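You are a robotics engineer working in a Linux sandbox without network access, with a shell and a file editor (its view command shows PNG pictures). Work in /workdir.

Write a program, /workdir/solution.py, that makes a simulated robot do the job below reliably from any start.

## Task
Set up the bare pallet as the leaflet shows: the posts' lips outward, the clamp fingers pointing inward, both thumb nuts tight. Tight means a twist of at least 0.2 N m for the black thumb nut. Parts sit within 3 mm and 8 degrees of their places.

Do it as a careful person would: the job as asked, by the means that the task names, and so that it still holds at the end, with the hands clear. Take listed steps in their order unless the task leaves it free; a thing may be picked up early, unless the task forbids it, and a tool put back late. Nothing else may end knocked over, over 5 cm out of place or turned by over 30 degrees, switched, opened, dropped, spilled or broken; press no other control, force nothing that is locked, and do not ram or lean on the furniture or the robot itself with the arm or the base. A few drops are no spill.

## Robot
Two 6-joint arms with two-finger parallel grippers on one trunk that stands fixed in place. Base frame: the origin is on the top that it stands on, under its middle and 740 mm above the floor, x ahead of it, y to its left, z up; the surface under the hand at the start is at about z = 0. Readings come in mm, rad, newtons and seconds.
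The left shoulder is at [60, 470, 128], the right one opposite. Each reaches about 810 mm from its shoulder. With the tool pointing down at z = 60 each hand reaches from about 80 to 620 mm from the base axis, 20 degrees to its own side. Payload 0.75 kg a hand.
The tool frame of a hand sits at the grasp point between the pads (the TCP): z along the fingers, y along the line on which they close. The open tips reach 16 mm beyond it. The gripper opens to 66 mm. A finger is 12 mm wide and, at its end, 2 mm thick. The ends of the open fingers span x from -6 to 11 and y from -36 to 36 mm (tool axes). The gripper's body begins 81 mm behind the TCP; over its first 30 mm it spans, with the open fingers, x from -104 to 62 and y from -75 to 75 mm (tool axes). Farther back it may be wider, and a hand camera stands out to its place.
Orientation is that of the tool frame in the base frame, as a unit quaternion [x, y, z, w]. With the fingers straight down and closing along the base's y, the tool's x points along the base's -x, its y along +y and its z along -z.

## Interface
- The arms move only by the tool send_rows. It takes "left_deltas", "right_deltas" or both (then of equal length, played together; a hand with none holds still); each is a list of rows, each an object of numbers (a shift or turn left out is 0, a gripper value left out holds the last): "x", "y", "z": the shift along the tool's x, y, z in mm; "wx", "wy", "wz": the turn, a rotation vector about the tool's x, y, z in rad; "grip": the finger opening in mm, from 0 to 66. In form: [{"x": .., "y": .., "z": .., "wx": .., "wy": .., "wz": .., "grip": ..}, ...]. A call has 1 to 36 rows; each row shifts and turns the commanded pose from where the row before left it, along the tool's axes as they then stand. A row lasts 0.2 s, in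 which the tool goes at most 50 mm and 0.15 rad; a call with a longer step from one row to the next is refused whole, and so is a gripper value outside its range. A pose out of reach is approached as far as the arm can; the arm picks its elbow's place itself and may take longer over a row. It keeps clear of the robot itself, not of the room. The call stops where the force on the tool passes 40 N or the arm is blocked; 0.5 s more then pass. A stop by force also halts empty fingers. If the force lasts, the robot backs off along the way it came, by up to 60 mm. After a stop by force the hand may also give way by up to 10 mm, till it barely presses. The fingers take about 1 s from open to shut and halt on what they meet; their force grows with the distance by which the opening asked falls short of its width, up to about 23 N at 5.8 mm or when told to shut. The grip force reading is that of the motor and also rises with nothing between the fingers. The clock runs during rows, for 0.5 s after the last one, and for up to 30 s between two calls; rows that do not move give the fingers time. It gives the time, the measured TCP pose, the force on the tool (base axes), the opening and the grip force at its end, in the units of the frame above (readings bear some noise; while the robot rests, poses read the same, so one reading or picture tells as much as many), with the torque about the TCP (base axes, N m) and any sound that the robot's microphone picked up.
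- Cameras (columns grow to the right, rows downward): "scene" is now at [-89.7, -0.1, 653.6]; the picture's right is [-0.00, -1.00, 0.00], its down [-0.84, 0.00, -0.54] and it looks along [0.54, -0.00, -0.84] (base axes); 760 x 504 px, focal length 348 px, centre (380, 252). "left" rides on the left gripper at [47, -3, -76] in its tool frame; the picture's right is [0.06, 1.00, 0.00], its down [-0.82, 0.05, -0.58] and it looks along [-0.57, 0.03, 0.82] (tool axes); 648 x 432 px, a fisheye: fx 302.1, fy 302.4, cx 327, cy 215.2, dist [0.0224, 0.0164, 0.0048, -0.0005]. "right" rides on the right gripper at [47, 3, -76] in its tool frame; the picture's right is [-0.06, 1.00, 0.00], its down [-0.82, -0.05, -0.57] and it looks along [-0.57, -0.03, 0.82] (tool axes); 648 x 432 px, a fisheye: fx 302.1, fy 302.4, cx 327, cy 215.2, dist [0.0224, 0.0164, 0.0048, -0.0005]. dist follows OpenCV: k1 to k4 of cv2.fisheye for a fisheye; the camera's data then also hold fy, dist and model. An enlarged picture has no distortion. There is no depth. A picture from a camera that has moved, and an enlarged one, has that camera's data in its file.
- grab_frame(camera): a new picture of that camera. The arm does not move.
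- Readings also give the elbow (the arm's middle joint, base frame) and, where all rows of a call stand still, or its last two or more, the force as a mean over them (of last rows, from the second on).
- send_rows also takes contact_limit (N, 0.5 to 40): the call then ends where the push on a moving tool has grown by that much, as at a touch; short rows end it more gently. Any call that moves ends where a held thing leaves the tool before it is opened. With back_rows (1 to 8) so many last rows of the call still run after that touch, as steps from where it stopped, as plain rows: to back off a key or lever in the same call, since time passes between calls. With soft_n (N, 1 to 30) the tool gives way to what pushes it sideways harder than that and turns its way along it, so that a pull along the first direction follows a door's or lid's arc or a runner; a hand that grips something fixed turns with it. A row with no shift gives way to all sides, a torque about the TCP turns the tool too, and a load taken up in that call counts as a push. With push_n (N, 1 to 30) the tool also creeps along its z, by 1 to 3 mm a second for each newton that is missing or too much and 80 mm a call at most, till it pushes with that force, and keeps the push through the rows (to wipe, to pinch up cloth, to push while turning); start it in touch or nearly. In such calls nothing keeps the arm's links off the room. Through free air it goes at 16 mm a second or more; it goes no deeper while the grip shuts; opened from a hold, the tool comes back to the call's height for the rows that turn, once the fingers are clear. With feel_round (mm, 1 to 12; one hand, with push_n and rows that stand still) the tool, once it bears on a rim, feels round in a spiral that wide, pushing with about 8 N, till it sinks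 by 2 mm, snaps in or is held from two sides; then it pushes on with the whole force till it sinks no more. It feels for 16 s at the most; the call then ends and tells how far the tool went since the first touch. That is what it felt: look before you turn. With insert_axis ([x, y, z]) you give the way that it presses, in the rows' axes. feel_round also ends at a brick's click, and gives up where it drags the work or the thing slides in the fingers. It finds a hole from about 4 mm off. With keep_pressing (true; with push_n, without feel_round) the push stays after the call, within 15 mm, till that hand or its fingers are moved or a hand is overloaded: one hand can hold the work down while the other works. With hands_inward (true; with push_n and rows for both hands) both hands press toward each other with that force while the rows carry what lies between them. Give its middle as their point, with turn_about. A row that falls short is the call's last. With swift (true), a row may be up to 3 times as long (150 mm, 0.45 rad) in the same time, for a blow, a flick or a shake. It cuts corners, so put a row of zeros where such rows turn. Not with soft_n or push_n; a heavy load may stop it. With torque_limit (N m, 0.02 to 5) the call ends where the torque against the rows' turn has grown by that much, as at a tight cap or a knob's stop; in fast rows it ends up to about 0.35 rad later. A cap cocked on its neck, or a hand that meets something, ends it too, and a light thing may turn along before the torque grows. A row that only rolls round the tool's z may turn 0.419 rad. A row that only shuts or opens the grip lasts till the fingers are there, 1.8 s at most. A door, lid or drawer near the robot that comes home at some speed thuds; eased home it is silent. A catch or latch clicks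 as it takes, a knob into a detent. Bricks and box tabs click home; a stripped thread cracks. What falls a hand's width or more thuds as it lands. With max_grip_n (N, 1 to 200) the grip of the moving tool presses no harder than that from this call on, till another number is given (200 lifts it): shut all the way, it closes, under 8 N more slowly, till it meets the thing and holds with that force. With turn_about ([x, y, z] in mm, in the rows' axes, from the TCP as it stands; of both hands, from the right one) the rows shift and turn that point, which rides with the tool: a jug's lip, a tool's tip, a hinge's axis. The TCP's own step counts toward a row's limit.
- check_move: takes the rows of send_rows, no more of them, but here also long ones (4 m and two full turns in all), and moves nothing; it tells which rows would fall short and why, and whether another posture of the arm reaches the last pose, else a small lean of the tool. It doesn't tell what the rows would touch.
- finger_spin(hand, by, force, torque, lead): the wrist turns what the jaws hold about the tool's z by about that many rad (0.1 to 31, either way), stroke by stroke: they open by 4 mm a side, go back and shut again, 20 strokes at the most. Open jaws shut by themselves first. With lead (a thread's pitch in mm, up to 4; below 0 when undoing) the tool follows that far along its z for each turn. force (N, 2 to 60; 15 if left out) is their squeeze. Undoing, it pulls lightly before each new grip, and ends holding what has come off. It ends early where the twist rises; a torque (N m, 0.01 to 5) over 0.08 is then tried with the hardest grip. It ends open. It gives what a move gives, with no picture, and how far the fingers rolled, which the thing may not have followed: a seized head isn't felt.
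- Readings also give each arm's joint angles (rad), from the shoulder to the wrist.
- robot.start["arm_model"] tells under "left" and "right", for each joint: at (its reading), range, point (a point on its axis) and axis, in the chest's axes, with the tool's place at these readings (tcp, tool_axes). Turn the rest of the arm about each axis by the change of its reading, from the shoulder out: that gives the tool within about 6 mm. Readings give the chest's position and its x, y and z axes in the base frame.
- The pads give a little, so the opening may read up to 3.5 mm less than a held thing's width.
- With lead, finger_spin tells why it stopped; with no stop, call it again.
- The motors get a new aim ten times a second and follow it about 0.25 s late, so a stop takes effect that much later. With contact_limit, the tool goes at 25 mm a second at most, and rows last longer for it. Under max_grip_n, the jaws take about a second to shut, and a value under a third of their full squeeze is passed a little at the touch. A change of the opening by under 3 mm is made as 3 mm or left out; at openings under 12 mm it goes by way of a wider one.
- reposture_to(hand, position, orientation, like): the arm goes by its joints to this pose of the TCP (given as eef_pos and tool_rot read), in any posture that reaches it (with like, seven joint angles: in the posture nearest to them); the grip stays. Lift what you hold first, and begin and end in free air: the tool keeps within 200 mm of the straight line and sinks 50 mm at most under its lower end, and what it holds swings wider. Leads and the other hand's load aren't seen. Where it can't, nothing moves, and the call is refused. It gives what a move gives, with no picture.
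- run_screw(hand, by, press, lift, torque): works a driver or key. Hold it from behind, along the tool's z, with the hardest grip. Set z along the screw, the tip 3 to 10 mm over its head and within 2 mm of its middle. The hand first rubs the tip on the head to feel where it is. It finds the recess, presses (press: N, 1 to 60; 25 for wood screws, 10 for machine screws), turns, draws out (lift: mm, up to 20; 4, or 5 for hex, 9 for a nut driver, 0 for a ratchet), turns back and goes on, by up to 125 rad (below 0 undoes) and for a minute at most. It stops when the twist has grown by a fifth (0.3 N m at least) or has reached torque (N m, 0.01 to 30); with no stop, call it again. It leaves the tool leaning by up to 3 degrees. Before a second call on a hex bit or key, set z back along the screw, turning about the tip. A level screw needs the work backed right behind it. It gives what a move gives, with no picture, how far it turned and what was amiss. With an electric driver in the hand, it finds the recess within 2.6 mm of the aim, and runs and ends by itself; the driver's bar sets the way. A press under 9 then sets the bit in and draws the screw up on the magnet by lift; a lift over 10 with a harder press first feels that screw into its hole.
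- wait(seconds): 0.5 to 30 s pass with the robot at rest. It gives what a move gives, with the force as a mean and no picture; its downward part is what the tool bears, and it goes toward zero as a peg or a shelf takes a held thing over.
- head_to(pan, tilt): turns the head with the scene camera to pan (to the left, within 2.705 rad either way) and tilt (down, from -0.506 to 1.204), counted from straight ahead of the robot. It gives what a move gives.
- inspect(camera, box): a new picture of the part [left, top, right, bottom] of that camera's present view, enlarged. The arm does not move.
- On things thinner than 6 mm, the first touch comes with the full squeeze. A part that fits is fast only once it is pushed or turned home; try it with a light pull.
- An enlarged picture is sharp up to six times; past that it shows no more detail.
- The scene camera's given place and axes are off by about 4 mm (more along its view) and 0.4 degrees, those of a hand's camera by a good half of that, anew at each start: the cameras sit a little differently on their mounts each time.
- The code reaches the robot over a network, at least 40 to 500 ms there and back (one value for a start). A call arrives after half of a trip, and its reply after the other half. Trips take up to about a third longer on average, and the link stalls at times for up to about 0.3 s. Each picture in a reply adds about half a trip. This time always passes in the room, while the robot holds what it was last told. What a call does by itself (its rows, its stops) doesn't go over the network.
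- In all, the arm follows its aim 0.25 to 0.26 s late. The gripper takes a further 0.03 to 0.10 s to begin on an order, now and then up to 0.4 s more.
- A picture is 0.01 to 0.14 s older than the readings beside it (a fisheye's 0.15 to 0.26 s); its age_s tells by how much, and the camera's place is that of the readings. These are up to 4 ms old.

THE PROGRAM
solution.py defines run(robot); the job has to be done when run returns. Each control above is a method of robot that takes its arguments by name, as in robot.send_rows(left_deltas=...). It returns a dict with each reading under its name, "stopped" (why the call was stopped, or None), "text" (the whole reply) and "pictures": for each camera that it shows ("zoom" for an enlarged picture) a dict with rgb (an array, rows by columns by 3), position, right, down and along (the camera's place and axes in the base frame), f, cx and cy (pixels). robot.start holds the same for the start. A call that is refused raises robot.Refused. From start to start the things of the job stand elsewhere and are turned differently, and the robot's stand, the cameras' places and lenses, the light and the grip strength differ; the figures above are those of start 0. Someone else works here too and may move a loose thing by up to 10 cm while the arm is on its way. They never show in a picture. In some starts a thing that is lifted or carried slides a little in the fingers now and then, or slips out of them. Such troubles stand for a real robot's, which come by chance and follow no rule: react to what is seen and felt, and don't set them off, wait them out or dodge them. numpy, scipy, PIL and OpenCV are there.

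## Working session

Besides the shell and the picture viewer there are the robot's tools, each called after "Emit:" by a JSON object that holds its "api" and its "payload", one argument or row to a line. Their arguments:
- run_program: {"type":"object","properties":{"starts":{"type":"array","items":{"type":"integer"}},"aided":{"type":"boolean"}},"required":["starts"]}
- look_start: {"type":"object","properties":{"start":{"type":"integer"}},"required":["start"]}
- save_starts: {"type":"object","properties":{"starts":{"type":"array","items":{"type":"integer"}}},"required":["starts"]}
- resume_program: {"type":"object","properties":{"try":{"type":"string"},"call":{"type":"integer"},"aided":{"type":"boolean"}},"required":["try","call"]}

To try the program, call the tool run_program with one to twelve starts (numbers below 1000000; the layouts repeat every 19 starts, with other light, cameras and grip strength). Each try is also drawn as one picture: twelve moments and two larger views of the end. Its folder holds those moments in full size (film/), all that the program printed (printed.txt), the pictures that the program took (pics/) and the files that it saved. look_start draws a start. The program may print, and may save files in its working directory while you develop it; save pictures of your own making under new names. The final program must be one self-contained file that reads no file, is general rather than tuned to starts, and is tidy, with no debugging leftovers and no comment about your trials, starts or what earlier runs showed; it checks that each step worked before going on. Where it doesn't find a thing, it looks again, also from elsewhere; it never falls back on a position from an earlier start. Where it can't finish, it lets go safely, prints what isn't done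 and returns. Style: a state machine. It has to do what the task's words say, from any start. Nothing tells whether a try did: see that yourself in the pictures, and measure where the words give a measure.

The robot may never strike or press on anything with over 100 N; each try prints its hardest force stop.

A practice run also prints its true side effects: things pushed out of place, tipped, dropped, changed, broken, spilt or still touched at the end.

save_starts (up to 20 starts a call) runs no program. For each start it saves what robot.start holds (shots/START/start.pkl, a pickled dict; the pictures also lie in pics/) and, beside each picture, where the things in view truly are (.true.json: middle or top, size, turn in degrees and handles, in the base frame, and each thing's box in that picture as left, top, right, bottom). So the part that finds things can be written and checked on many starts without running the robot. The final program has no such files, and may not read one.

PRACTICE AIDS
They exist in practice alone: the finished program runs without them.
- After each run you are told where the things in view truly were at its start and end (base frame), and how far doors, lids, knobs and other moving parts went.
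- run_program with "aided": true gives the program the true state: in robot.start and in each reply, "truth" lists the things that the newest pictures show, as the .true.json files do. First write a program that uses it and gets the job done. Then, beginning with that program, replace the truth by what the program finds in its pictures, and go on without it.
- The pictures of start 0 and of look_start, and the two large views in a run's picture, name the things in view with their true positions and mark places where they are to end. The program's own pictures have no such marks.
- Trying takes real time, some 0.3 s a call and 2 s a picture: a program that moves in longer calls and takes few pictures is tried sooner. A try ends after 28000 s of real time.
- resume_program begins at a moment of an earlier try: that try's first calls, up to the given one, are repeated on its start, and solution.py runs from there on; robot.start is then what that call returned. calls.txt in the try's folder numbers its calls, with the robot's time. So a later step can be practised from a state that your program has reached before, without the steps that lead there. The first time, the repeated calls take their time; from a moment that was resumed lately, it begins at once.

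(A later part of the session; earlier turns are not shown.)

```bash
cd /workdir/src; cat p4_survey.py
```

```text
# ------------------------------------------------------------------ what stands where on the bench

BENCH_LEVEL = 128.0               # the brightness to which the bare bench is scaled in a survey
BENCH_NEAR, BENCH_SIDE = -40.0, 520.0        # so far the bench reaches at least
MAST = Shape([drum(62, 0, 15, 'black'), box(-42, 42, -42, 42, 0, 60, 'black', 50),
              *(box(-24 - z / 3, 35 - z / 3, -25, 25, z, z + 25, 'black', 50) for z in range(0, 400, 25))])
ARM_BASE = Shape([drum(112, 0, 22, 'black'), drum(80, 0, 125, 'black'), box(-200, 0, -80, 80, 0, 100, 'black', 50)])


@dataclass(eq=False)
class Thing:
    kind: Kind
    pose: np.ndarray
    seat: np.ndarray = None       # the place in the pallet's frame that it has been fitted to
    held: np.ndarray = None       # its pose in the hand's frame, while it is gripped
    tight: bool = False

    @property
    def middle(self):
        return apply(self.pose, self.kind.shape.middle)


def resting(kind, down, turn=0.0, place=(0, 0, 0)):
    """The pose in which that direction of the kind points down, with its middle over the place."""
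    R = rot_z(turn) @ (rot_x(math.pi) if down[2] > 0.5 else rot(np.cross(down, -UP) * math.pi / 2))
    middle, lowest = R @ kind.shape.middle, -(kind.shape.corners @ down).max()
    return pose(R, np.subtract(place, [middle[0], middle[1], lowest]))


def turns_of(kind, down, step):
    """The turns about the vertical that differ for a thing that rests so."""
    if kind.round and abs(down[2]) > 0.5:
        return [0.0]
    return np.arange(0, math.pi / 2 if kind is BLOCK else 2 * math.pi, step)


class Spots:
    """Where a view shows each colour that the parts are spotted by. Also sets the view's white balance."""

    def __init__(self, view):
        self.view, self.step = view, max(1, round(1.5 * view.scale(view.at_height(view.size / 2, 0)[0])))
        small = view.image[::self.step, ::self.step]
        rows, columns = np.indices(small.shape[:2]) * self.step
        self.ground = view.at_height(np.c_[columns.ravel(), rows.ravel()], 0).reshape(small.shape)
        self.ahead = (self.ground[..., 0] > BENCH_NEAR) & ~self.covered(view.blockers)
        self.inside = self.ahead & (abs(self.ground[..., 1]) < BENCH_SIDE)
        level = np.median(small[self.inside & (self.ground[..., 0] < 600)], 0)
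        r, g, b = np.moveaxis(small / level, 2, 0)
        view.image *= (BENCH_LEVEL / level).astype(np.float32)
        grey = (r + g + b) / 3
        around = cv2.medianBlur(np.clip(100 * grey, 1, 255).astype(np.uint8), 41) / 100
        self.masks = {'blue': (b > 1.8 * r) & (b > 1.3 * g) & (b > 0.3), 'green': (g > 1.5 * r) & (g > 1.3 * b) & (g > 0.25),
                      'red': (r > 2 * g) & (r > 2 * b) & (r > 0.4), 'brass': (r > 2 * b) & (g > 1.6 * b) & (r < 2 * g) & (r > 0.25)}
        neutral = np.maximum(r, b) < 1.3 * np.minimum(r, b)
        self.masks.update(slate=neutral & (abs(grey - 0.55) < 0.11), white=neutral & (grey > 1.2),
                          plain=neutral & (abs(grey / around - 1) > 0.17))
        self.masks.update(black=neutral & (grey < 0.52), metal=neutral & (grey > 0.42))
        self.bare = neutral & (abs(grey - 0.95) < 0.27)

    def covered(self, items, grow=3):
        """The pixels that the (shape, pose) pairs cover."""
        mask = np.zeros(self.ground.shape[:2], np.uint8)
        for shape, T in items:
            for solid in shape.solids:
                corners = (self.view.project(apply(T, solid.corners)) / self.step).clip(-5000, 5000)
                cv2.fillConvexPoly(mask, cv2.convexHull(np.rint(corners).astype(np.int32)), 1)
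        return cv2.dilate(mask, np.ones((2 * grow + 1,) * 2, np.uint8)) > 0

    def agreement(self, shape, T):
        """The share of the shape's picture that has its material's colour, for the worst material."""
        outlines = [np.rint(self.view.project(apply(T, s.corners)) / self.step).astype(np.int32) for s in shape.solids]
        low = np.maximum(np.vstack(outlines).min(0), 0)
        high = np.minimum(np.vstack(outlines).max(0) + 1, self.inside.shape[::-1])
        if (high <= low).any():
            return 0.0
        materials = sorted({solid.material for solid in shape.solids})
        labels = np.zeros((high - low)[::-1], np.uint8)
        for k in np.argsort([-norm(apply(T, solid.middle) - self.view.eye) for solid in shape.solids]):
            cv2.fillConvexPoly(labels, cv2.convexHull(outlines[k] - low), 1 + materials.index(shape.solids[k].material))
        shares = []
        for k, material in enumerate(materials):
            core = cv2.erode((labels == k + 1).astype(np.uint8), np.ones((3, 3), np.uint8), borderValue=0) > 0
            shares.append((self.masks[material][low[1]:high[1], low[0]:high[0]][core].sum() + 5) / (core.sum() + 5))
        return min(shares)

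    def strongest(self, mask, size):
        """The pixel round which the mask is densest, over about 'size' mm, and how dense it is there."""
        density = cv2.GaussianBlur(mask.astype(np.float32), (0, 0), size / 1.6)
        _, most, _, where = cv2.minMaxLoc(density)
        return np.array(where) * float(self.step), most

    def end_of_bench(self, coordinate, within, start, stop, least):
        """The first value of the coordinate at which less than that share is bare bench."""
        for value in np.arange(start, stop, 5.0):
            strip = within & (abs(coordinate - value) < 5)
            if not strip.any() or self.bare[strip].mean() < least:
                return value
        return stop

    def patches(self, cue, smallest, within=True):
        """The ground points under each patch of that colour."""
        count, labels, stats, _ = cv2.connectedComponentsWithStats((self.masks[cue] & self.inside & within).astype(np.uint8))
        return [self.ground[labels == k] for k in range(1, count) if stats[k, cv2.CC_STAT_AREA] > smallest]


class Bench:
    """What is known of the bench. The pallet, as first seen from the head, fixes the frame."""

    def __init__(self, shoulders):
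        self.robot = [(MAST, np.eye(4))] + [(ARM_BASE, pose(None, (*s[:2], 0))) for s in shoulders]
        self.pallet = self.head_camera = self.leaflet = None
        self.wall, self.sides = 900.0, [-BENCH_SIDE, BENCH_SIDE]
        self.things = []
        self.refuted = []         # things that a closer look did not bear out

    def fixtures(self):
        return self.robot + ([] if self.leaflet is None else [(LEAFLET, self.leaflet)])

    def others(self, but=None):
        return [(PALLET, self.pallet)] + [(t.kind.shape, t.pose) for t in self.things if t is not but and t.held is None]

    def missing(self, kind):
        return (len(kind.seats) or 2) - sum(t.kind is kind for t in self.things)

    def floor_under(self, point):
        """The height of what would bear a thing at that point."""
        bearers = [(PALLET, self.pallet, PALLET_TOP)]
        bearers += [(BLOCK.shape, t.pose, BLOCK_TOP) for t in self.things if t.kind is BLOCK]
        return max([top for shape, T, top in bearers if shape.solids[0].distance(apply(inv(T), [[*point[:2], 10]]))[0] < 0] + [0.0])

    # ---- from the head

    def survey(self, view):
        """Brings all up to date from a view of the whole bench. Tells whether the pallet showed."""
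        if self.head_camera is not None:
            view.pose = self.head_camera
        if not self.find_pallet(view, Spots(view)):
            return False
        spots = Spots(view)
        self.find_furniture(spots)
        for thing in [t for t in self.things if t.seat is None and t.held is None]:
            if self.presence(view, thing) < 0.5:
                self.things.remove(thing)
        self.search(spots)
        return True

    def presence(self, view, thing):
        """How clearly the view shows the thing where it is thought to be."""
        near = spread([0.5 * DEG, 0.5 * DEG, 3 * DEG], [3, 3, 0.5])
        return merit(fit_shape(thing.kind.shape, [view], thing.pose, near, others=self.others(thing)))

    def find_pallet(self, view, spots):
        others = self.others()[1:]
        for guess in self.pallet_guesses(view, spots):
            on_bench = spread([0.001 * DEG, 0.001 * DEG, 3 * DEG], [10, 10, 0.01])
            start = search_shape(PALLET, view, guess, on_bench, 20, np.linspace(-2, 2, 5) * DEG, others).pose
            fit = fit_shape(PALLET, [view], guess, on_bench, start, others, reach=8)
            if self.head_camera is None:
                seen = fit_shape(PALLET, [view], fit.pose, spread(0.5 * DEG, 4), pivot=view.eye, reach=8)
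                if seen.share > 0.7:
                    view.pose = self.head_camera = fit.pose @ inv(seen.pose) @ view.pose
                    fit.share = seen.share
            if fit.share > 0.7:
                for thing in self.things:
                    thing.pose = thing.pose if thing.seat is None else fit.pose @ inv(self.pallet) @ thing.pose
                self.pallet = fit.pose
                return True
        return False

    def pallet_guesses(self, view, spots):
        if self.pallet is not None:
            yield self.pallet
        for patch in sorted(spots.patches('white', 4000), key=lambda points: points[:, 0].mean()):
            top = view.eye + (patch - view.eye) * (1 - PALLET_TOP / view.eye[2])
            middle, sides, angle = cv2.minAreaRect(top[:, :2].astype(np.float32))
            for turn in (0, 180):
                R = rot_z((angle + turn + 90 * (sides[1] > sides[0])) * DEG)
                yield pose(R, np.r_[middle, PALLET_TOP] - R[:, 0] * PALLET.middle[0])

    def find_furniture(self, spots):
        """Finds the wall behind the bench, its sides, and the foot of the leaflet."""
        x, y = spots.ground[..., 0], spots.ground[..., 1]
        self.wall = spots.end_of_bench(x, spots.inside, self.pallet[0, 3] + 150, 1000, 0.15)
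        across = (x > 250) & (x < self.wall - 30)
        self.sides = [side * spots.end_of_bench(side * y, across, BENCH_SIDE, 800, 0.5) for side in (-1, 1)]
        behind = ~spots.covered([(PALLET, self.pallet)]) & (x > self.pallet[0, 3]) & (x < self.wall)
        white = np.vstack(spots.patches('white', 250, behind) or [np.zeros((0, 3))])[:, :2]
        bins = np.rint(white[:, 1] / 10)
        foot = np.array([white[bins == k][white[bins == k, 0].argmin()] for k in np.unique(bins)])
        if len(foot) > 25:
            nearest = foot[np.argsort(foot[:, 0])[:len(foot) * 2 // 3]]
            sideways, forward = cv2.fitLine(nearest[:, ::-1].astype(np.float32), cv2.DIST_L1, 0, 0.01, 0.01).ravel()[:2]
            R = rot_z(-math.atan(forward / sideways))
            foot, front = foot @ R[:2, :2], np.median(nearest @ R[:2, 0])
            span = foot[abs(foot[:, 0] - front) < 12, 1]
            self.leaflet = pose(R @ rot_y(LEAFLET_LEAN), R @ [front, (span.min() + span.max()) / 2, 0])

    # ---- from any camera

    def search(self, spots):
        """Looks for the missing things: first on the bare bench, then on the pallet and blocks too."""
        x, y = spots.ground[..., 0], spots.ground[..., 1]
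        free = spots.ahead & (x < self.wall - 15) & (y > self.sides[0] + 10) & (y < self.sides[1] - 10)
        free &= ~spots.covered(self.fixtures(), 2)
        for thorough, cue in [(False, cue) for cue in ('slate', *COLOURS, 'plain')] + [(True, 'plain')]:
            kinds = [kind for kind in (BLOCK, *PARTS) if kind.cue == cue]
            if not any(map(self.missing, kinds)):
                continue
            known = [item for item in self.others() if item[0] not in (PALLET, BLOCK.shape) or cue in ('slate', 'plain') and not thorough]
            mask = spots.masks[cue] & free & ~spots.covered(known)
            size, least = (25, 0.5) if cue == 'slate' else (8, 0.45) if thorough else (5, 0.15)
            for _ in range(40):
                pixel, density = spots.strongest(mask, size)
                if density < least or not any(map(self.missing, kinds)):
                    break
                thing = self.identify(spots, kinds, pixel)
                if thing and self.missing(thing.kind) and self.has_room_for(thing):
                    self.things.append(thing)
                    mask &= ~spots.covered([(thing.kind.shape, thing.pose)])
                cv2.circle(mask.view(np.uint8), tuple(int(p / spots.step) for p in pixel), size + 2, 0, -1)

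    def has_room_for(self, thing):
        """Whether the thing would be on the bench, and not inside another."""
        points = apply(thing.pose, (thing.kind.shape.corners + thing.kind.shape.middle) / 2)
        overlap = any(shape.distance(apply(inv(T), points)).min() < -2 for shape, T in self.others()[1:] if shape is not BLOCK.shape)
        return self.sides[0] < thing.middle[1] < self.sides[1] and not overlap

    def poses_at(self, view, kind, pixel):
        """The poses in which a thing of that kind could rest with its middle at the pixel."""
        for floor in (0.0, BLOCK_TOP, PALLET_TOP)[:1 if kind is BLOCK else 3]:
            sunk = [(-UP, floor + kind.foot[2])] if floor and kind.foot[2] else []      # with its peg in a hole
            for down, foot in [(down, floor) for down in kind.rests] + sunk:
                place = view.at_height(pixel, apply(resting(kind, down), kind.shape.middle)[2] + foot)[0]
                at_seat = any(norm((self.pallet @ seat)[:2, 3] - place[:2]) < 12 for seat in kind.seats)
                if kind is BLOCK or self.floor_under(place) == floor and (foot == floor or floor == BLOCK_TOP or at_seat):
                    for turn in turns_of(kind, down, (6 if kind is BLOCK else 15) * DEG):
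                        yield resting(kind, down, turn, (*place[:2], foot))

    def refutations(self, thing):
        """How often a closer look has not borne out a thing like this one."""
        return sum(other.kind is thing.kind and norm((other.middle - thing.middle) * [1, 1, 4]) < 20
                   and other.pose[:3, 2] @ thing.pose[:3, 2] > 0.8 for other in self.refuted)

    def identify(self, spots, kinds, pixel):
        """The thing of one of these kinds that best explains the picture round the pixel, if any does."""
        view = spots.view
        place = view.at_height(pixel, 20)[0]
        others = [(shape, T) for shape, T in self.others() if norm(apply(T, shape.middle) - place) < shape.radius + 110]
        loose, fits = spread([1 * DEG, 1 * DEG, 15 * DEG], [20, 20, 0.7]), []
        for kind in kinds:
            reach, trials = view.scale(place) * (30 if kind is BLOCK else 16), []
            for T in self.poses_at(view, kind, pixel):
                edges = visible_edges(kind.shape, T, view, others)
                shift, score = best_shift(view, T, edges, reach)
                trials.append((score * len(edges) / (len(edges) + 15), T, edges, shift))
            for score, T, edges, shift in sorted(trials, key=lambda trial: -trial[0])[:6]:
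                if score > 0.15:
                    start = slid(view, T, edges, shift, apply(T, kind.shape.middle), loose)
                    fit = fit_shape(kind.shape, [view], T, loose, start, others)
                    shown = (fit.total + fit.faint_total) / len(visible_edges(kind.shape, fit.pose, view) or [1])
                    worth = merit(fit) * min(1, shown / 0.6) * min(1, spots.agreement(kind.shape, fit.pose) / 0.8)
                    thing = Thing(kind, fit.pose)
                    fits.append((worth * (1 if T[2, 2] > 0.9 else 0.96) * 0.82 ** self.refutations(thing), thing, fit))
        best, thing, fit = max(fits, key=lambda found: found[0], default=(0, None, None))
        if DEBUG is not None: DEBUG.append((pixel, fits))  #DBG
        return thing if best > 0.63 else None
DEBUG = None  #DBG
```

```bash
cd /workdir/src; cat p5_plan.py
```

```text
# ------------------------------------------------------------------ choosing grasps and places

FINGER_ROOM = ((2, 0.5), (2, 1.4), (4, 1.4), (7, 1.4))      # grades of room: sideways, and underneath
BODY_ROOM = ((2, 3), (7, 9), (11, 9), (16, 9))
ROOM_COST = np.array([np.inf, 25.0, 9.0, 3.0, 0.0])         # for none, one, ... of these grades
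TRAVEL_HEIGHT = 130.0             # of the lowest point of hand and load
RISE = 48.0                       # by which open fingers come clear of any part
LOOK_HEIGHT = 22.0                # over the mouth of a hole, from where the pallet is first sighted
STEEPEST = 56 * DEG
STAGE_COST = 8.0
CAMERA_SIGHT = unit(np.array([-43.0, 0.0, 85.0]))           # from a hand's camera to its pads, in the tool frame


def grid(*ranges):
    """Points that fill a box; each range is (from, to, count)."""
    return np.stack(np.meshgrid(*(np.linspace(*r) for r in ranges)), -1).reshape(-1, len(ranges))


def finger_points(opening):
    """Points along the long edges and the outer faces of the gripper's fingers."""
    points = []
    for solid in fingers(opening).solids:
        back, front = solid.corners[:4], solid.corners[4:]
        count = 7 if front[0, 2] > 0 else 4
        for share in np.linspace(0, 1, count):
            section = back + share * (front - back)
            points += [section, (section + np.roll(section, 1, 0)) / 2]
    return np.vstack(points)


HAND_BODY = np.vstack([grid((-30, 30, 5), (-76, 76, 11), (-115, -81, 2)), grid((-104, -40, 5), (-30, 30, 5), (-150, -81, 3)),
                       grid((34, 64, 3), (-22, 22, 4), (-110, -66, 3)), grid((-45, 45, 3), (-45, 45, 3), (-250, -170, 3))])


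def end_on(grasp):
    """Up to 1 as the hand's camera looks along the part's axis, so that its length and lean hardly show."""
    return max(1 - angle_between(grasp[:3, :3] @ CAMERA_SIGHT, -UP) / (22 * DEG), 0)


@functools.lru_cache(maxsize=None)
def grasps_of(kind, grip):
    """Hand poses in the kind's frame, and what each costs. Those in one row differ only by a spin of a round part."""
    rows, costs, closed = [], [], finger_points(grip.width + 2)
    for point, (depth, cost), tilt in itertools.product(grip.points, ((7, 0.0), (3, 3.0)), np.arange(72) * 5 * DEG):
        hands = [pose(rot_z(heading + grip.skew) @ rot_y(math.pi + tilt), point) @ pose(None, (-PAD_MIDDLE, 0, depth - TIP))
                 for heading in kind.headings or np.arange(24) * 15 * DEG]
        for row in [hands] if kind.round else [[hand] for hand in hands]:
            if kind.shape.distance(apply(row[0], closed)).min() > 0:
                rows.append(row)
                costs.append(cost + 6 * end_on(row[0]))
    return np.array(rows), np.array(costs)


class Relief:
    """The heights of all that stands on the bench, as a map."""
    CELL, CORNER, CELLS = 2.0, np.array([-260.0, -760.0]), (620, 760)

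    def __init__(self, bench, but=None):
        items = bench.fixtures() + bench.others(but)
        heights = np.zeros(self.CELLS, np.float32)
        for corners in sorted((apply(T, s.corners) for shape, T in items for s in shape.solids), key=lambda c: c[:, 2].max()):
            cells = np.rint((corners[:, :2] - self.CORNER)[:, ::-1] / self.CELL * 16).astype(np.int32)
            cv2.fillConvexPoly(heights, cv2.convexHull(cells), float(corners[:, 2].max()), shift=4)
        heights[int((bench.wall - 15 - self.CORNER[0]) / self.CELL):] = 2000
        self.heights, self._widened = heights, {}

    def widened(self, margin):
        if margin not in self._widened:
            size = 2 * round(margin / self.CELL) + 1
            self._widened[margin] = cv2.dilate(self.heights, cv2.getStructuringElement(cv2.MORPH_ELLIPSE, (size, size)))
        return self._widened[margin]

    def cells(self, points):
        cells = np.rint((points[..., :2] - self.CORNER) / self.CELL).astype(int).clip(0, np.subtract(self.CELLS, 1))
        return cells[..., 0], cells[..., 1]

    def room(self, hands, points, grades):
        """For each hand pose, how many of the grades of room its points have."""
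        points = points @ np.swapaxes(hands[:, :3, :3], 1, 2) + hands[:, None, :3, 3]
        cells = self.cells(points)
        return sum((self.widened(sideways)[cells] + under < points[..., 2]).all(1) for sideways, under in grades)

    def hand_room(self, hands, opening):
        return np.minimum(self.room(hands, finger_points(opening), FINGER_ROOM), self.room(hands, HAND_BODY, BODY_ROOM))


def strain(q):
    """What a posture costs: much near the ends of the joints' ranges, and no end beyond them."""
    slack = np.minimum(q - JOINTS_LOW, JOINTS_HIGH - q)
    cost = 3 * (np.maximum(1 - slack / 0.3, 0) ** 2).sum(-1) + 0.5 * q[..., 3] ** 2 + 0.03 * q[..., 5] ** 2
    cost += 9 * np.maximum(1 - slack[..., 2] / 0.55, 0) ** 2         # a stretched arm moves coarsely
    return np.where((slack > 0).all(-1) & (slack[..., 5] > 0.15), cost, np.inf)


def within_range(q):
    """The joints, with the wrist bent no farther than it goes."""
    return np.r_[q[:4], min(q[4], JOINTS_HIGH[4]), q[5]]


def pointing_down(place, heading=0.0, lean=0.0):
    """A hand pose that faces that heading, with its fingers leaning forward by so much."""
    return pose(rot_z(heading) @ rot_y(math.pi - lean), place)


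def parking(arm):
    return pointing_down((*(arm.shoulder[:2] + [270, 0]), 220))


def hand_costs(arm, hands, relief, opening, rise=RISE):
    """What each hand pose costs, from where the hand has to rise straight up by so much."""
    cost = np.full(len(hands), np.inf)
    keep = np.flatnonzero((-hands[:, 2, 2] > math.cos(STEEPEST)) & (abs(hands[:, 2, 1]) < 0.4))
    for height in (0.0, rise):
        if len(keep):
            extra = strain(arm.joints_for(shifted(hands[keep], UP * height)))
            cost[keep] = np.maximum(cost[keep], extra) if height else extra
            keep = keep[np.isfinite(extra)]
    if len(keep):
        hands = hands[keep]
        cost[keep] += ROOM_COST[relief.hand_room(hands, opening)]
        cost[keep] += (np.arccos(-hands[:, 2, 2].clip(-1, 1)) / (25 * DEG)) ** 2 + 40 * hands[:, 2, 1] ** 2
    return cost


def best_shove(arms, bench, thing):
    """The cheapest (cost, arm, hand pose, shift) by which closed fingers can push the part into the open."""
    corners = apply(thing.pose, thing.kind.shape.corners)
    foot = np.r_[thing.middle[:2], corners[:, 2].min() + 4]
    core = foot + (corners - foot) * [0.7, 0.7, 0]
    before, around, options = Relief(bench), Relief(bench, but=thing), [(np.inf, None, None, None)]
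    for heading, arm in itertools.product(np.arange(24) * 15 * DEG, arms):
        way = rot_z(heading)[:, 0]
        behind = ((corners - foot) @ way).min()
        hands = np.array([pointing_down(foot + way * (behind - gap) + UP * abs(lean) / 15, heading + turn, lean * DEG)
                          for gap in (12, 22) for turn in SQUARE for lean in range(-45, 46, 15)])
        hands = hands @ pose(None, (-PAD_MIDDLE, 0, -TIP))
        cost = hand_costs(arm, hands, before, 0)
        for length in range(15, 121, 15):
            if (around.heights[around.cells(core + way * (length - 10))] > foot[2]).any():
                break
            cost = np.maximum(cost, hand_costs(arm, shifted(hands, way * length), around, 0))
            end = foot + way * (length - 12)
            crowding = sum(around.widened(radius)[around.cells(end)] > foot[2] for radius in (16, 26, 36, 52))
            if length > 30:
                total = cost.min() + 12 * crowding + norm(end - BENCH_MIDDLE) / 12 + length / 30
                options.append((total, arm, hands[cost.argmin()], way * length))
    return min(options, key=lambda option: option[0])


def route(arm, T, relief, opening, load=None):
    """Joints that take the hand up, across and down to T, clear of all. 'load' is points in the hand's frame."""
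    points = np.vstack([finger_points(opening), HAND_BODY] + ([] if load is None else [load]))
    for extra, via in ((0, []), (50, []), (100, []), (50, [arm.joints_for(parking(arm))])):
        rises = [max(TRAVEL_HEIGHT + extra - apply(hand, points)[:, 2].min(), 0) for hand in (arm.pose, T)]
        up, down = ([within_range(arm.joints_for(arm.raised(hand, height) if height else hand))
                     for height in np.linspace(0, rise, 2 + int(rise / 24))] for hand, rise in zip((arm.pose, T), rises))
        stops = [up[-1], *via, down[-1]]
        across = [q for a, b in zip(stops, stops[1:]) for q in arm.joint_line(a, b, 42)]
        if relief.room(np.array([arm.pose_at(q) for q in across]), points, [(7, 15)]).all():
            return up[1:] + across + down[-2::-1]
    raise NoWay('there is no clear way for the hand')


@dataclass
class Place:
    """Where a part can be put, and what it will still cost to seat it from there."""
    pose: np.ndarray
    seat: np.ndarray = None
    further: float = 0.0


class Planner:
    """Chooses how one loose part gets to a free seat: at once, or by way of a new grip on the bench."""

    def __init__(self, arms, bench, thing, grip, gap):
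        self.arms, self.bench, self.thing, self.kind = arms, bench, thing, thing.kind
        self.grip, self.gap, self.opening = grip, gap, min(WIDE_OPEN, grip.width + 2 * gap)
        self.relief = Relief(bench, but=thing)
        self.grasps, self.grasp_costs = grasps_of(self.kind, grip)
        self.seats = [Place(bench.pallet @ seat, seat) for seat in self.kind.seats
                      if not any(other.seat is seat for other in bench.things)]

    def costs(self, arm, grasps, T, rise, seating=False):
        """What each grasp costs with the part at T, from where it has to rise straight up by so much."""
        hands = (T @ grasps).reshape(-1, 4, 4)
        cost = hand_costs(arm, hands, self.relief, self.opening, rise)
        if seating:
            keep = np.isfinite(cost)
            cost[keep] += 4 * np.maximum(1 - self.marks_in_sight(arm, hands[keep]) / 20, 0)
        return cost.reshape(grasps.shape[:2])

    def opening_at(self, hand):
        """The widest opening that leaves the fingers as much room there as the planned one."""
        room = [self.relief.hand_room(hand[None], opening)[0] for opening in (self.opening + 12, self.opening)]
        return min(WIDE_OPEN, self.opening + 12 * (room[0] >= room[1]))

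    def marks_in_sight(self, arm, hands):
        cameras = hands @ arm.mount
        marks = apply(self.bench.pallet, PALLET.marks[::7, :3]) - UP * self.kind.entry
        x, y, z = np.moveaxis((marks - cameras[:, None, :3, 3]) @ cameras[:, :3, :3], 2, 0)
        return ((abs(x) < 1.3 * z) & (abs(y) < 0.75 * z) & (z < 260)).sum(1)

    def place_costs(self, arm, grasps, place):
        seating = place.seat is not None
        return self.costs(arm, grasps, place.pose, max(RISE, seating * (self.kind.entry + LOOK_HEIGHT)), seating)

    def spots(self):
        """Bare spots on the bench, those first that both arms reach best."""
        spots = grid((100, 620, 27), (-440, 440, 45))
        cells = self.relief.cells(spots)
        crowding = sum(self.relief.widened(radius)[cells] > 0 for radius in (52, 66))
        rank = np.max([norm(spots - arm.shoulder[:2], axis=1) for arm in self.arms], 0) + 40 * crowding
        rank[self.relief.widened(40)[cells] > 0] = np.inf
        chosen = []
        for spot in spots[np.argsort(rank)[:np.isfinite(rank).sum()]]:
            if len(chosen) < 14 and all(norm(spot - other) > 35 + 3 * len(chosen) for other in chosen):
                chosen.append(spot)
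        return chosen

    def stages_for(self, down, onward, extra):
        """Places where the part rests that way, given what each row of grasps costs each arm from there on."""
        stages = []
        for spot in self.spots:
            for turn in turns_of(self.kind, down, 30 * DEG):
                T = resting(self.kind, down, turn, (*spot, 0))
                further = min(self.cheapest(arm, T, rest + self.grasp_costs) for arm, rest in zip(self.arms, onward))
                stages.append(Place(T, None, STAGE_COST + extra + min(further, 60.0)))
        return sorted(stages, key=lambda place: place.further)

    def cheapest(self, arm, T, rest):
        rows = np.isfinite(rest)
        return (self.costs(arm, self.grasps[rows], T, RISE).min(1) + rest[rows]).min(initial=np.inf)

    def onward(self, places):
        """For each arm, what it costs each row of grasps to finish by way of one of the places."""
        return [np.min([self.place_costs(arm, self.grasps, place).min(1) + place.further for place in places], 0)
                for arm in self.arms]

    def stands(self):
        """Places on the bench where the part can stand for a new grip."""
        return self.stages_for(-UP, self.onward(self.seats), self.kind.wobble)

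    def beds(self):
        """Places on the bench where a part that is not upright can lie, and be got at better."""
        upward = self.thing.pose[2, :3]
        if upward[2] > 0.7:
            return []
        side = min((down for down in self.kind.rests if not down[2]), key=lambda down: upward @ down)
        on_head = [Place(resting(self.kind, UP, 0, (*spot, 0)), None, 100.0) for spot in self.spots if upward[2] < -0.7]
        return self.stages_for(side, self.onward(self.seats + self.stands[:24:3]), 4.0) + on_head

    def best_place(self, arm, grasps, spent, seat=True):
        """The cheapest (cost, row of grasps, spin, place), given what each row has cost so far."""
        best, rows = (np.inf, 0, 0, None), np.flatnonzero(np.isfinite(spent))
        for places, least in (('seats', 0), ('stands', STAGE_COST), ('beds', 2 * STAGE_COST))[not seat:]:
            for place in getattr(self, places) if spent.min() + least < best[0] else ():
                if spent.min() + place.further < best[0]:
                    total = self.place_costs(arm, grasps[rows], place) + spent[rows, None] + place.further
                    row, spin = np.unravel_index(total.argmin(), total.shape)
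                    best = min(best, (total[row, spin], rows[row], spin, place), key=lambda option: option[0])
        return best

    def pick(self, shunned):
        """The cheapest (cost, arm, grasp) by which to take the part. Hand poses like shunned ones cost more."""
        options = []
        for arm in self.arms:
            here = self.costs(arm, self.grasps, self.thing.pose, RISE)
            for other, hand in shunned:
                if other is arm:
                    alike = np.einsum('rsij,ij->rs', (self.thing.pose @ self.grasps)[..., :3, :3], hand[:3, :3])
                    here += 1 + 4 * np.maximum(alike - 2, 0)
            cost, row, _, _ = self.best_place(arm, self.grasps, here.min(1) + self.grasp_costs)
            options.append((cost, arm, self.grasps[row, here[row].argmin()]))
        return min(options, key=lambda option: option[0])

    def put(self, arm, held, seat=True):
        """The cheapest place for the part as it is held (its pose in the hand's frame), or None."""
        spins = [pose(rot_z(turn)) for turn in (np.arange(24) * 15 * DEG if self.kind.round else [0.0])]
        _, _, spin, place = self.best_place(arm, np.array([[S @ inv(held) for S in spins]]), np.zeros(1), seat)
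        return place and Place(place.pose @ spins[spin], place.seat)
```

```bash
cd /workdir/src; sed -n 1,300p p6_job.py
```

```text
# ------------------------------------------------------------------ the job

MOST_SETBACKS = 16                # for one step of the leaflet
FINGER_GAPS = ((11, 0), (5, 12))  # between each open finger and the part, and what that costs
THREAD_LENGTH, THREAD_PITCH = 7.5, 1.25       # by which a nut runs down, in all and in one turn
NUT_GRIP_HEIGHT, NUT_OPENING = 13.0, 44.0
STROKE = 2.7                      # the last joint rolls between minus and plus this
SNUG, TIGHT_ENOUGH, TIGHT = 0.15, 0.28, 0.40  # N m beyond the wrist's own friction


class State(Enum):
    PREPARE = auto()
    SURVEY = auto()
    SEARCH = auto()
    PLAN = auto()
    SHOVE = auto()
    APPROACH = auto()
    GRIP = auto()
    CARRY = auto()
    SET_DOWN = auto()
    ALIGN = auto()
    INSERT = auto()
    RELEASE = auto()
    REACH_NUT = auto()
    RUN_DOWN = auto()
    TIGHTEN = auto()
    VERIFY = auto()
    RECOVER = auto()
    GIVE_UP = auto()
    DONE = auto()


def misfit(kind, T, goal):
    """How far a part at T is from the goal: sideways at its foot, upward, and in angle."""
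    off = apply(T, kind.foot) - apply(goal, kind.foot)
    angle = angle_between(T[:3, 2], goal[:3, 2]) if kind.round else norm(rotvec(T[:3, :3] @ goal[:3, :3].T))
    return norm(off[:2]), off[2], angle


def lookalikes(kind, T):
    """T, and the poses that could be taken for it from afar: spun about the part's axis, or end for end."""
    flips = [np.eye(4)]
    if kind is NUT or abs(T[2, 2]) < 0.7 and kind not in (SLEEVE, CLAMP):
        flips.append(displaced(np.eye(4), np.r_[math.pi, 0, 0, 0, 0, 0], kind.shape.middle))
    return [T @ flip @ pose(rot_z(turn)) for flip in flips for turn in (SQUARE if kind.headings is SQUARE else [0])]


class Job:
    """The state machine. Each state is a method that does one step, checks it and names the next state."""

    def __init__(self, robot):
        self.rig = Rig(robot)
        self.bench = Bench([arm.shoulder for arm in self.rig.arms])
        self.calibrated = []
        self.setbacks = collections.Counter()
        self.fumbles = self.retries = 0                   # troubles and fresh tries since the last grip
        self.shunned = collections.defaultdict(list)      # hand poses that have been tried, by kind
        self.arm = self.rig.arms[0]                       # the arm at work,
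        self.thing = None                                 # the part that it works on,
        self.planner = self.grasp = self.place = None     # and the plan for that part

    def run(self, state=State.PREPARE):
        while state is not State.DONE:
            trace('==', state.name, self.arm.name, self.thing and self.thing.kind.name, job=(self, state))  #DBG
            try:
                state = getattr(self, state.name.lower())()
            except Exception as trouble:
                if not isinstance(trouble, Trouble): HALT(trouble)  #DBG
                print(f'{state.name.lower()}: {trouble}')
                trace('TROUBLE', trouble)  #DBG
                self.setbacks[self.step] += 1
                state = (State.DONE if state is State.GIVE_UP else
                         State.GIVE_UP if self.setbacks[self.step] > MOST_SETBACKS else State.RECOVER)
        left = [kind.name for kind in PARTS if self.unfinished(kind)]
        print('Not done: ' + ', '.join(left) if left else 'The pallet is set up.')

    def unfinished(self, kind):
        done = [t for t in self.bench.things if t.kind is kind and t.seat is not None and (t.tight or kind is not NUT)]
        return len(done) < len(kind.seats)

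    @property
    def step(self):
        """The kind of part that the leaflet calls for next."""
        return next(filter(self.unfinished, PARTS), None)

    @property
    def held(self):
        return None if self.thing is None else self.thing.held

    # ---- helpers

    def travel(self, arm, T, opening=None, dither=0.0):
        loaded = self.held is not None and arm is self.arm
        load, opening = (apply(self.held, self.thing.kind.shape.corners), None) if loaded else (None, opening)
        arm.follow(route(arm, T, Relief(self.bench), arm.opening if opening is None else opening, load), dither, opening)
        if norm(arm.pose[:3, 3] - T[:3, 3]) > 30:
            raise Trouble(f'the {arm.name} hand did not get where it was sent')

    def park(self, but=None):
        for arm in self.rig.arms:
            if arm is not but and norm(arm.pose[:3, 3] - parking(arm)[:3, 3]) > 30:
                self.travel(arm, parking(arm), WIDE_OPEN)

    def picture_of(self, T, doubt):
        """An enlarged picture from the hand, of the present part if it is within 'doubt' mm of T."""
        shape = self.thing.kind.shape
        return self.arm.look(apply(T, shape.middle), 2.3 * shape.radius + 2 * doubt)

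    def sight(self, view, guesses, covariance, doubt, least=0.38):
        """Fits the present part in the view, starting from each guess. Returns its pose, or None."""
        shape, others = self.thing.kind.shape, self.bench.others(self.thing)
        reach = doubt * view.scale(apply(guesses[0], shape.middle))
        upright_round = self.thing.kind.round and abs(guesses[0][2, 2]) > 0.9
        turns = (0.0,) if upright_round else np.linspace(-1, 1, 3) * covariance[2, 2] ** 0.5
        fits = [search_shape(shape, view, T, covariance, reach, turns, others) for T in guesses]
        fits = [fit_shape(shape, [view], T, covariance, fit.pose, others, reach=8) for T, fit in zip(guesses, fits)]
        fit = max(fits, key=lambda fit: merit(fit) + 0.03 * (fit is fits[0]))
        trace('sight', ' '.join('%.2f' % merit(f) for f in fits), d6(guesses[0], fit.pose), view=view, shape=self.thing.kind.name, T=fit.pose, others=others, guess=guesses[0])  #DBG
        return fit.pose if merit(fit) > least else None

    def has_lost_grip(self):
        return self.arm.opening < self.planner.grip.width - 5

    def sight_held(self, doubt):
        """Checks that the part is still in the fingers, and measures how it sits there."""
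        arm, thing = self.arm, self.thing
        if self.has_lost_grip():
            raise Trouble(f'the {thing.kind.name} is not in the fingers')
        for doubt in (doubt, 16):
            view = self.picture_of(arm.pose @ thing.held, doubt)
            fit = fit_held(thing.kind.shape, view, arm.pose, thing.held, self.bench.others(thing), 9 * view.scale(arm.pose[:3, 3]))
            trace('sight', '%.2f' % merit(fit), d6(thing.held, inv(arm.pose) @ fit.pose), view=view, shape=thing.kind.name, T=fit.pose, others=self.bench.others(thing), guess=arm.pose @ thing.held)  #DBG
            if merit(fit) > 0.38:
                thing.held = inv(arm.pose) @ fit.pose
                return
        raise Unseen(f'the {thing.kind.name} does not show in the fingers')

    def sight_pallet(self):
        """Measures where the hand is over the pallet."""
        view = self.arm.look()
        part = self.thing.pose if self.held is None else self.arm.pose @ self.held
        others = self.bench.others(self.thing)[1:] + [(self.thing.kind.shape, part)]
        before = self.arm.pose  #DBG
        seen = self.arm.calibrate(view, self.bench.pallet, others)
        trace('pallet', seen, d6(before, self.arm.pose), view=view, shape='pallet', T=self.bench.pallet, others=others)  #DBG
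        if not seen:
            raise Trouble('the pallet does not show where it should be')

    def let_go(self, dither=0.0):
        arm = self.arm
        arm.relax()
        arm.set_grip(self.planner.opening)
        self.thing.held = None
        arm.glide(lifted(arm.pose, RISE), 10, dither)

    # ---- getting to know the bench

    def prepare(self):
        """Clears the head's view, finds the pallet, and calibrates each arm over it."""
        if self.bench.pallet is None:
            self.find_pallet()
        else:
            self.survey()
        for arm in self.rig.arms:
            if arm not in self.calibrated:
                self.arm = arm
                self.park()
                self.calibrate(arm)
                self.calibrated.append(arm)
        return State.SURVEY

    def find_pallet(self):
        for arm in self.rig.arms:
            arm.glide(parking(arm), 35, grip=WIDE_OPEN)
        for pan, tilt in ((0.0, 1.08), (0.0, 0.95), (0.3, 1.05), (-0.3, 1.05)):
            self.rig.call('head_to', pan=pan, tilt=tilt)
            self.rig.call('wait', seconds=0.5)
            if self.bench.survey(self.rig.panorama()):
                return
        raise Trouble('the pallet does not show')

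    def calibrate(self, arm):
        middle = apply(self.bench.pallet, PALLET.middle)[:2]
        outward = math.atan2(*(middle - arm.shoulder[:2])[::-1])
        tips, views = arm.find_fingertips(), 0
        for turn, lean in ((0, 0), (80, 0), (-80, 0), (0, 25), (45, 10), (-45, 10)):
            if views < 4:
                heading = outward + turn * DEG
                place = np.r_[middle, 170] - rot_z(heading)[:, 0] * (80 + 2 * lean)
                self.travel(arm, arm.raised(pointing_down(place, heading, lean * DEG), 0))
                tips = tips or arm.find_fingertips()
                view = arm.look()
                before = arm.pose  #DBG
                views += arm.calibrate(view, self.bench.pallet, self.bench.others()[1:])
                trace('cal', tips, views, d6(before, arm.pose), view=view, shape='pallet', T=self.bench.pallet, others=self.bench.others()[1:])  #DBG
        if not tips or views < 3:
            raise Trouble(f'the {arm.name} arm could not be calibrated')

    def survey(self):
        self.park()
        view = self.rig.panorama()
        seen = self.bench.survey(view)
        trace('survey', seen, self.bench.pallet[:2, 3], '%.2f' % (math.atan2(self.bench.pallet[1, 0], self.bench.pallet[0, 0]) / DEG), 'missing', [k.name for k in (BLOCK, *PARTS) if self.bench.missing(k)], things=[(t.kind.name, t.pose) for t in self.bench.things])  #DBG
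        if not seen:
            raise Trouble('the pallet does not show')
        return State.PLAN

    def search(self):
        """Looks for a part that the survey missed: more closely from the head, then from both hands."""
        kind = self.step
        self.park()
        self.bench.survey(self.rig.panorama(fine=True))
        for arm in self.rig.arms:
            for distance, heading in ((400, -72), (440, -55), (440, -30), (420, -5), (230, -50), (540, -45)):
                if self.bench.missing(kind):
                    self.arm, heading = arm, heading * DEG * arm.side
                    self.park(but=arm)
                    place = np.r_[arm.shoulder[:2], 200] + rot_z(heading)[:, 0] * distance
                    with contextlib.suppress(NoWay):
                        self.travel(arm, arm.raised(pointing_down(place, heading, -10 * DEG), 0))
                    view = arm.look()
                    self.bench.search(Spots(view))
                    trace('handsearch', self.bench.missing(kind), view=view, shape='pallet', T=self.bench.pallet, others=self.bench.others()[1:])  #DBG
        if self.bench.missing(kind):
            self.bench.refuted.clear()
            self.setbacks[kind] += 4
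            raise Trouble(f'a {kind.name} is nowhere to be seen')
        return State.PLAN

    def plan(self):
        """Chooses the next part, the arm and the grasp."""
        kind = self.step
        if kind is None:
            return State.VERIFY
        if self.held is not None:
            self.planner = Planner(self.rig.arms, self.bench, self.thing, self.planner.grip, self.planner.gap)
            return State.CARRY
        things = [thing for thing in self.bench.things if thing.kind is kind]
        for self.thing in things:
            if kind is NUT and self.thing.seat is not None and not self.thing.tight:
                return State.REACH_NUT
        loose = [thing for thing in things if thing.seat is None]
        if not loose:
            return State.SEARCH
        least, self.thing = np.inf, loose[0]
        for grip, (gap, extra), thing in itertools.product(kind.grips, FINGER_GAPS, loose):
            if not grip.cost + extra or grip.cost + extra + 15 < least:
                planner = Planner(self.rig.arms, self.bench, thing, grip, gap)
                cost, arm, grasp = planner.pick(self.shunned[kind])
                if cost + grip.cost + extra < least:
                    least = cost + grip.cost + extra
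                    self.thing, self.planner, self.arm, self.grasp = thing, planner, arm, grasp
        if np.isfinite(least): trace('plan', kind.name, self.thing.pose[:3, 3], 'up %.2f' % self.thing.pose[2, 2], self.arm.name, 'cost %.1f' % least, 'tilt %.0f' % (math.acos(min(1, -(self.thing.pose @ self.grasp)[2, 2])) / DEG), self.planner.gap, self.planner.grip.points, self.planner.grip.skew)  #DBG
        return State.APPROACH if np.isfinite(least) else State.SHOVE

    # ---- taking a part

    def shove(self):
        """Pushes a part that the fingers cannot get round into the open."""
        thing = self.thing
        cost, arm, hand, shift = best_shove(self.rig.arms, self.bench, thing)
        try:
            if not np.isfinite(cost):
                raise Trouble(f'no hand can get at the {thing.kind.name}')
            trace('shove', thing.kind.name, thing.middle, arm.name, '%.1f' % cost, hand[:3, 3], hand[:3, 2], shift)  #DBG
            self.arm = arm
            self.park(but=arm)
            self.travel(arm, arm.raised(hand, RISE), 0.0, dither=2)
            arm.glide(hand, 8, dither=2)
            arm.glide(shifted(hand, shift), 4, contact_limit=15)
            arm.glide(arm.raised(shifted(arm.pose, -6 * unit(shift)), RISE), 8)
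        finally:
            self.bench.things.remove(thing)
        self.setbacks[thing.kind] += 2
        return State.SURVEY

    def approach(self):
        """Looks at the part from above it, then lowers the open fingers round it."""
        arm, thing, kind = self.arm, self.thing, self.thing.kind
        self.park(but=arm)
        hand = thing.pose @ self.grasp
        self.shunned[kind].append((arm, hand))
        self.travel(arm, arm.raised(hand, max(RISE, 102 - hand[2, 3])), self.planner.opening_at(hand), dither=2)
        view = self.picture_of(thing.pose, 14)
        T = self.sight(view, lookalikes(kind, thing.pose), spread([1 * DEG, 1 * DEG, 5 * DEG], [8, 8, 1.5]), 14)
        if T is None:
            self.bench.things.remove(thing)
            self.bench.refuted.append(thing)
            raise Trouble(f'the {kind.name} is not where it was seen')
        change, thing.pose = twist_between(thing.pose, T, thing.middle), T
        if norm(change[:3]) > 15 * DEG or norm(change[3:]) > 9:
            self.setbacks[kind] += 1
            self.shunned[kind].pop()
            return State.PLAN
        above = arm.straight_line(arm.joints, lifted(T @ self.grasp, RISE - 8), 16)
        arm.follow(above + arm.straight_line(above[-1], T @ self.grasp, 10), dither=2)
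        for _ in range(4):
            T = self.sight(self.picture_of(thing.pose, 6), [thing.pose], spread([1 * DEG, 1 * DEG, 2 * DEG], [3, 3, 1.5]), 6)
            if T is None:
                raise Trouble(f'the {kind.name} is not between the fingers')
```

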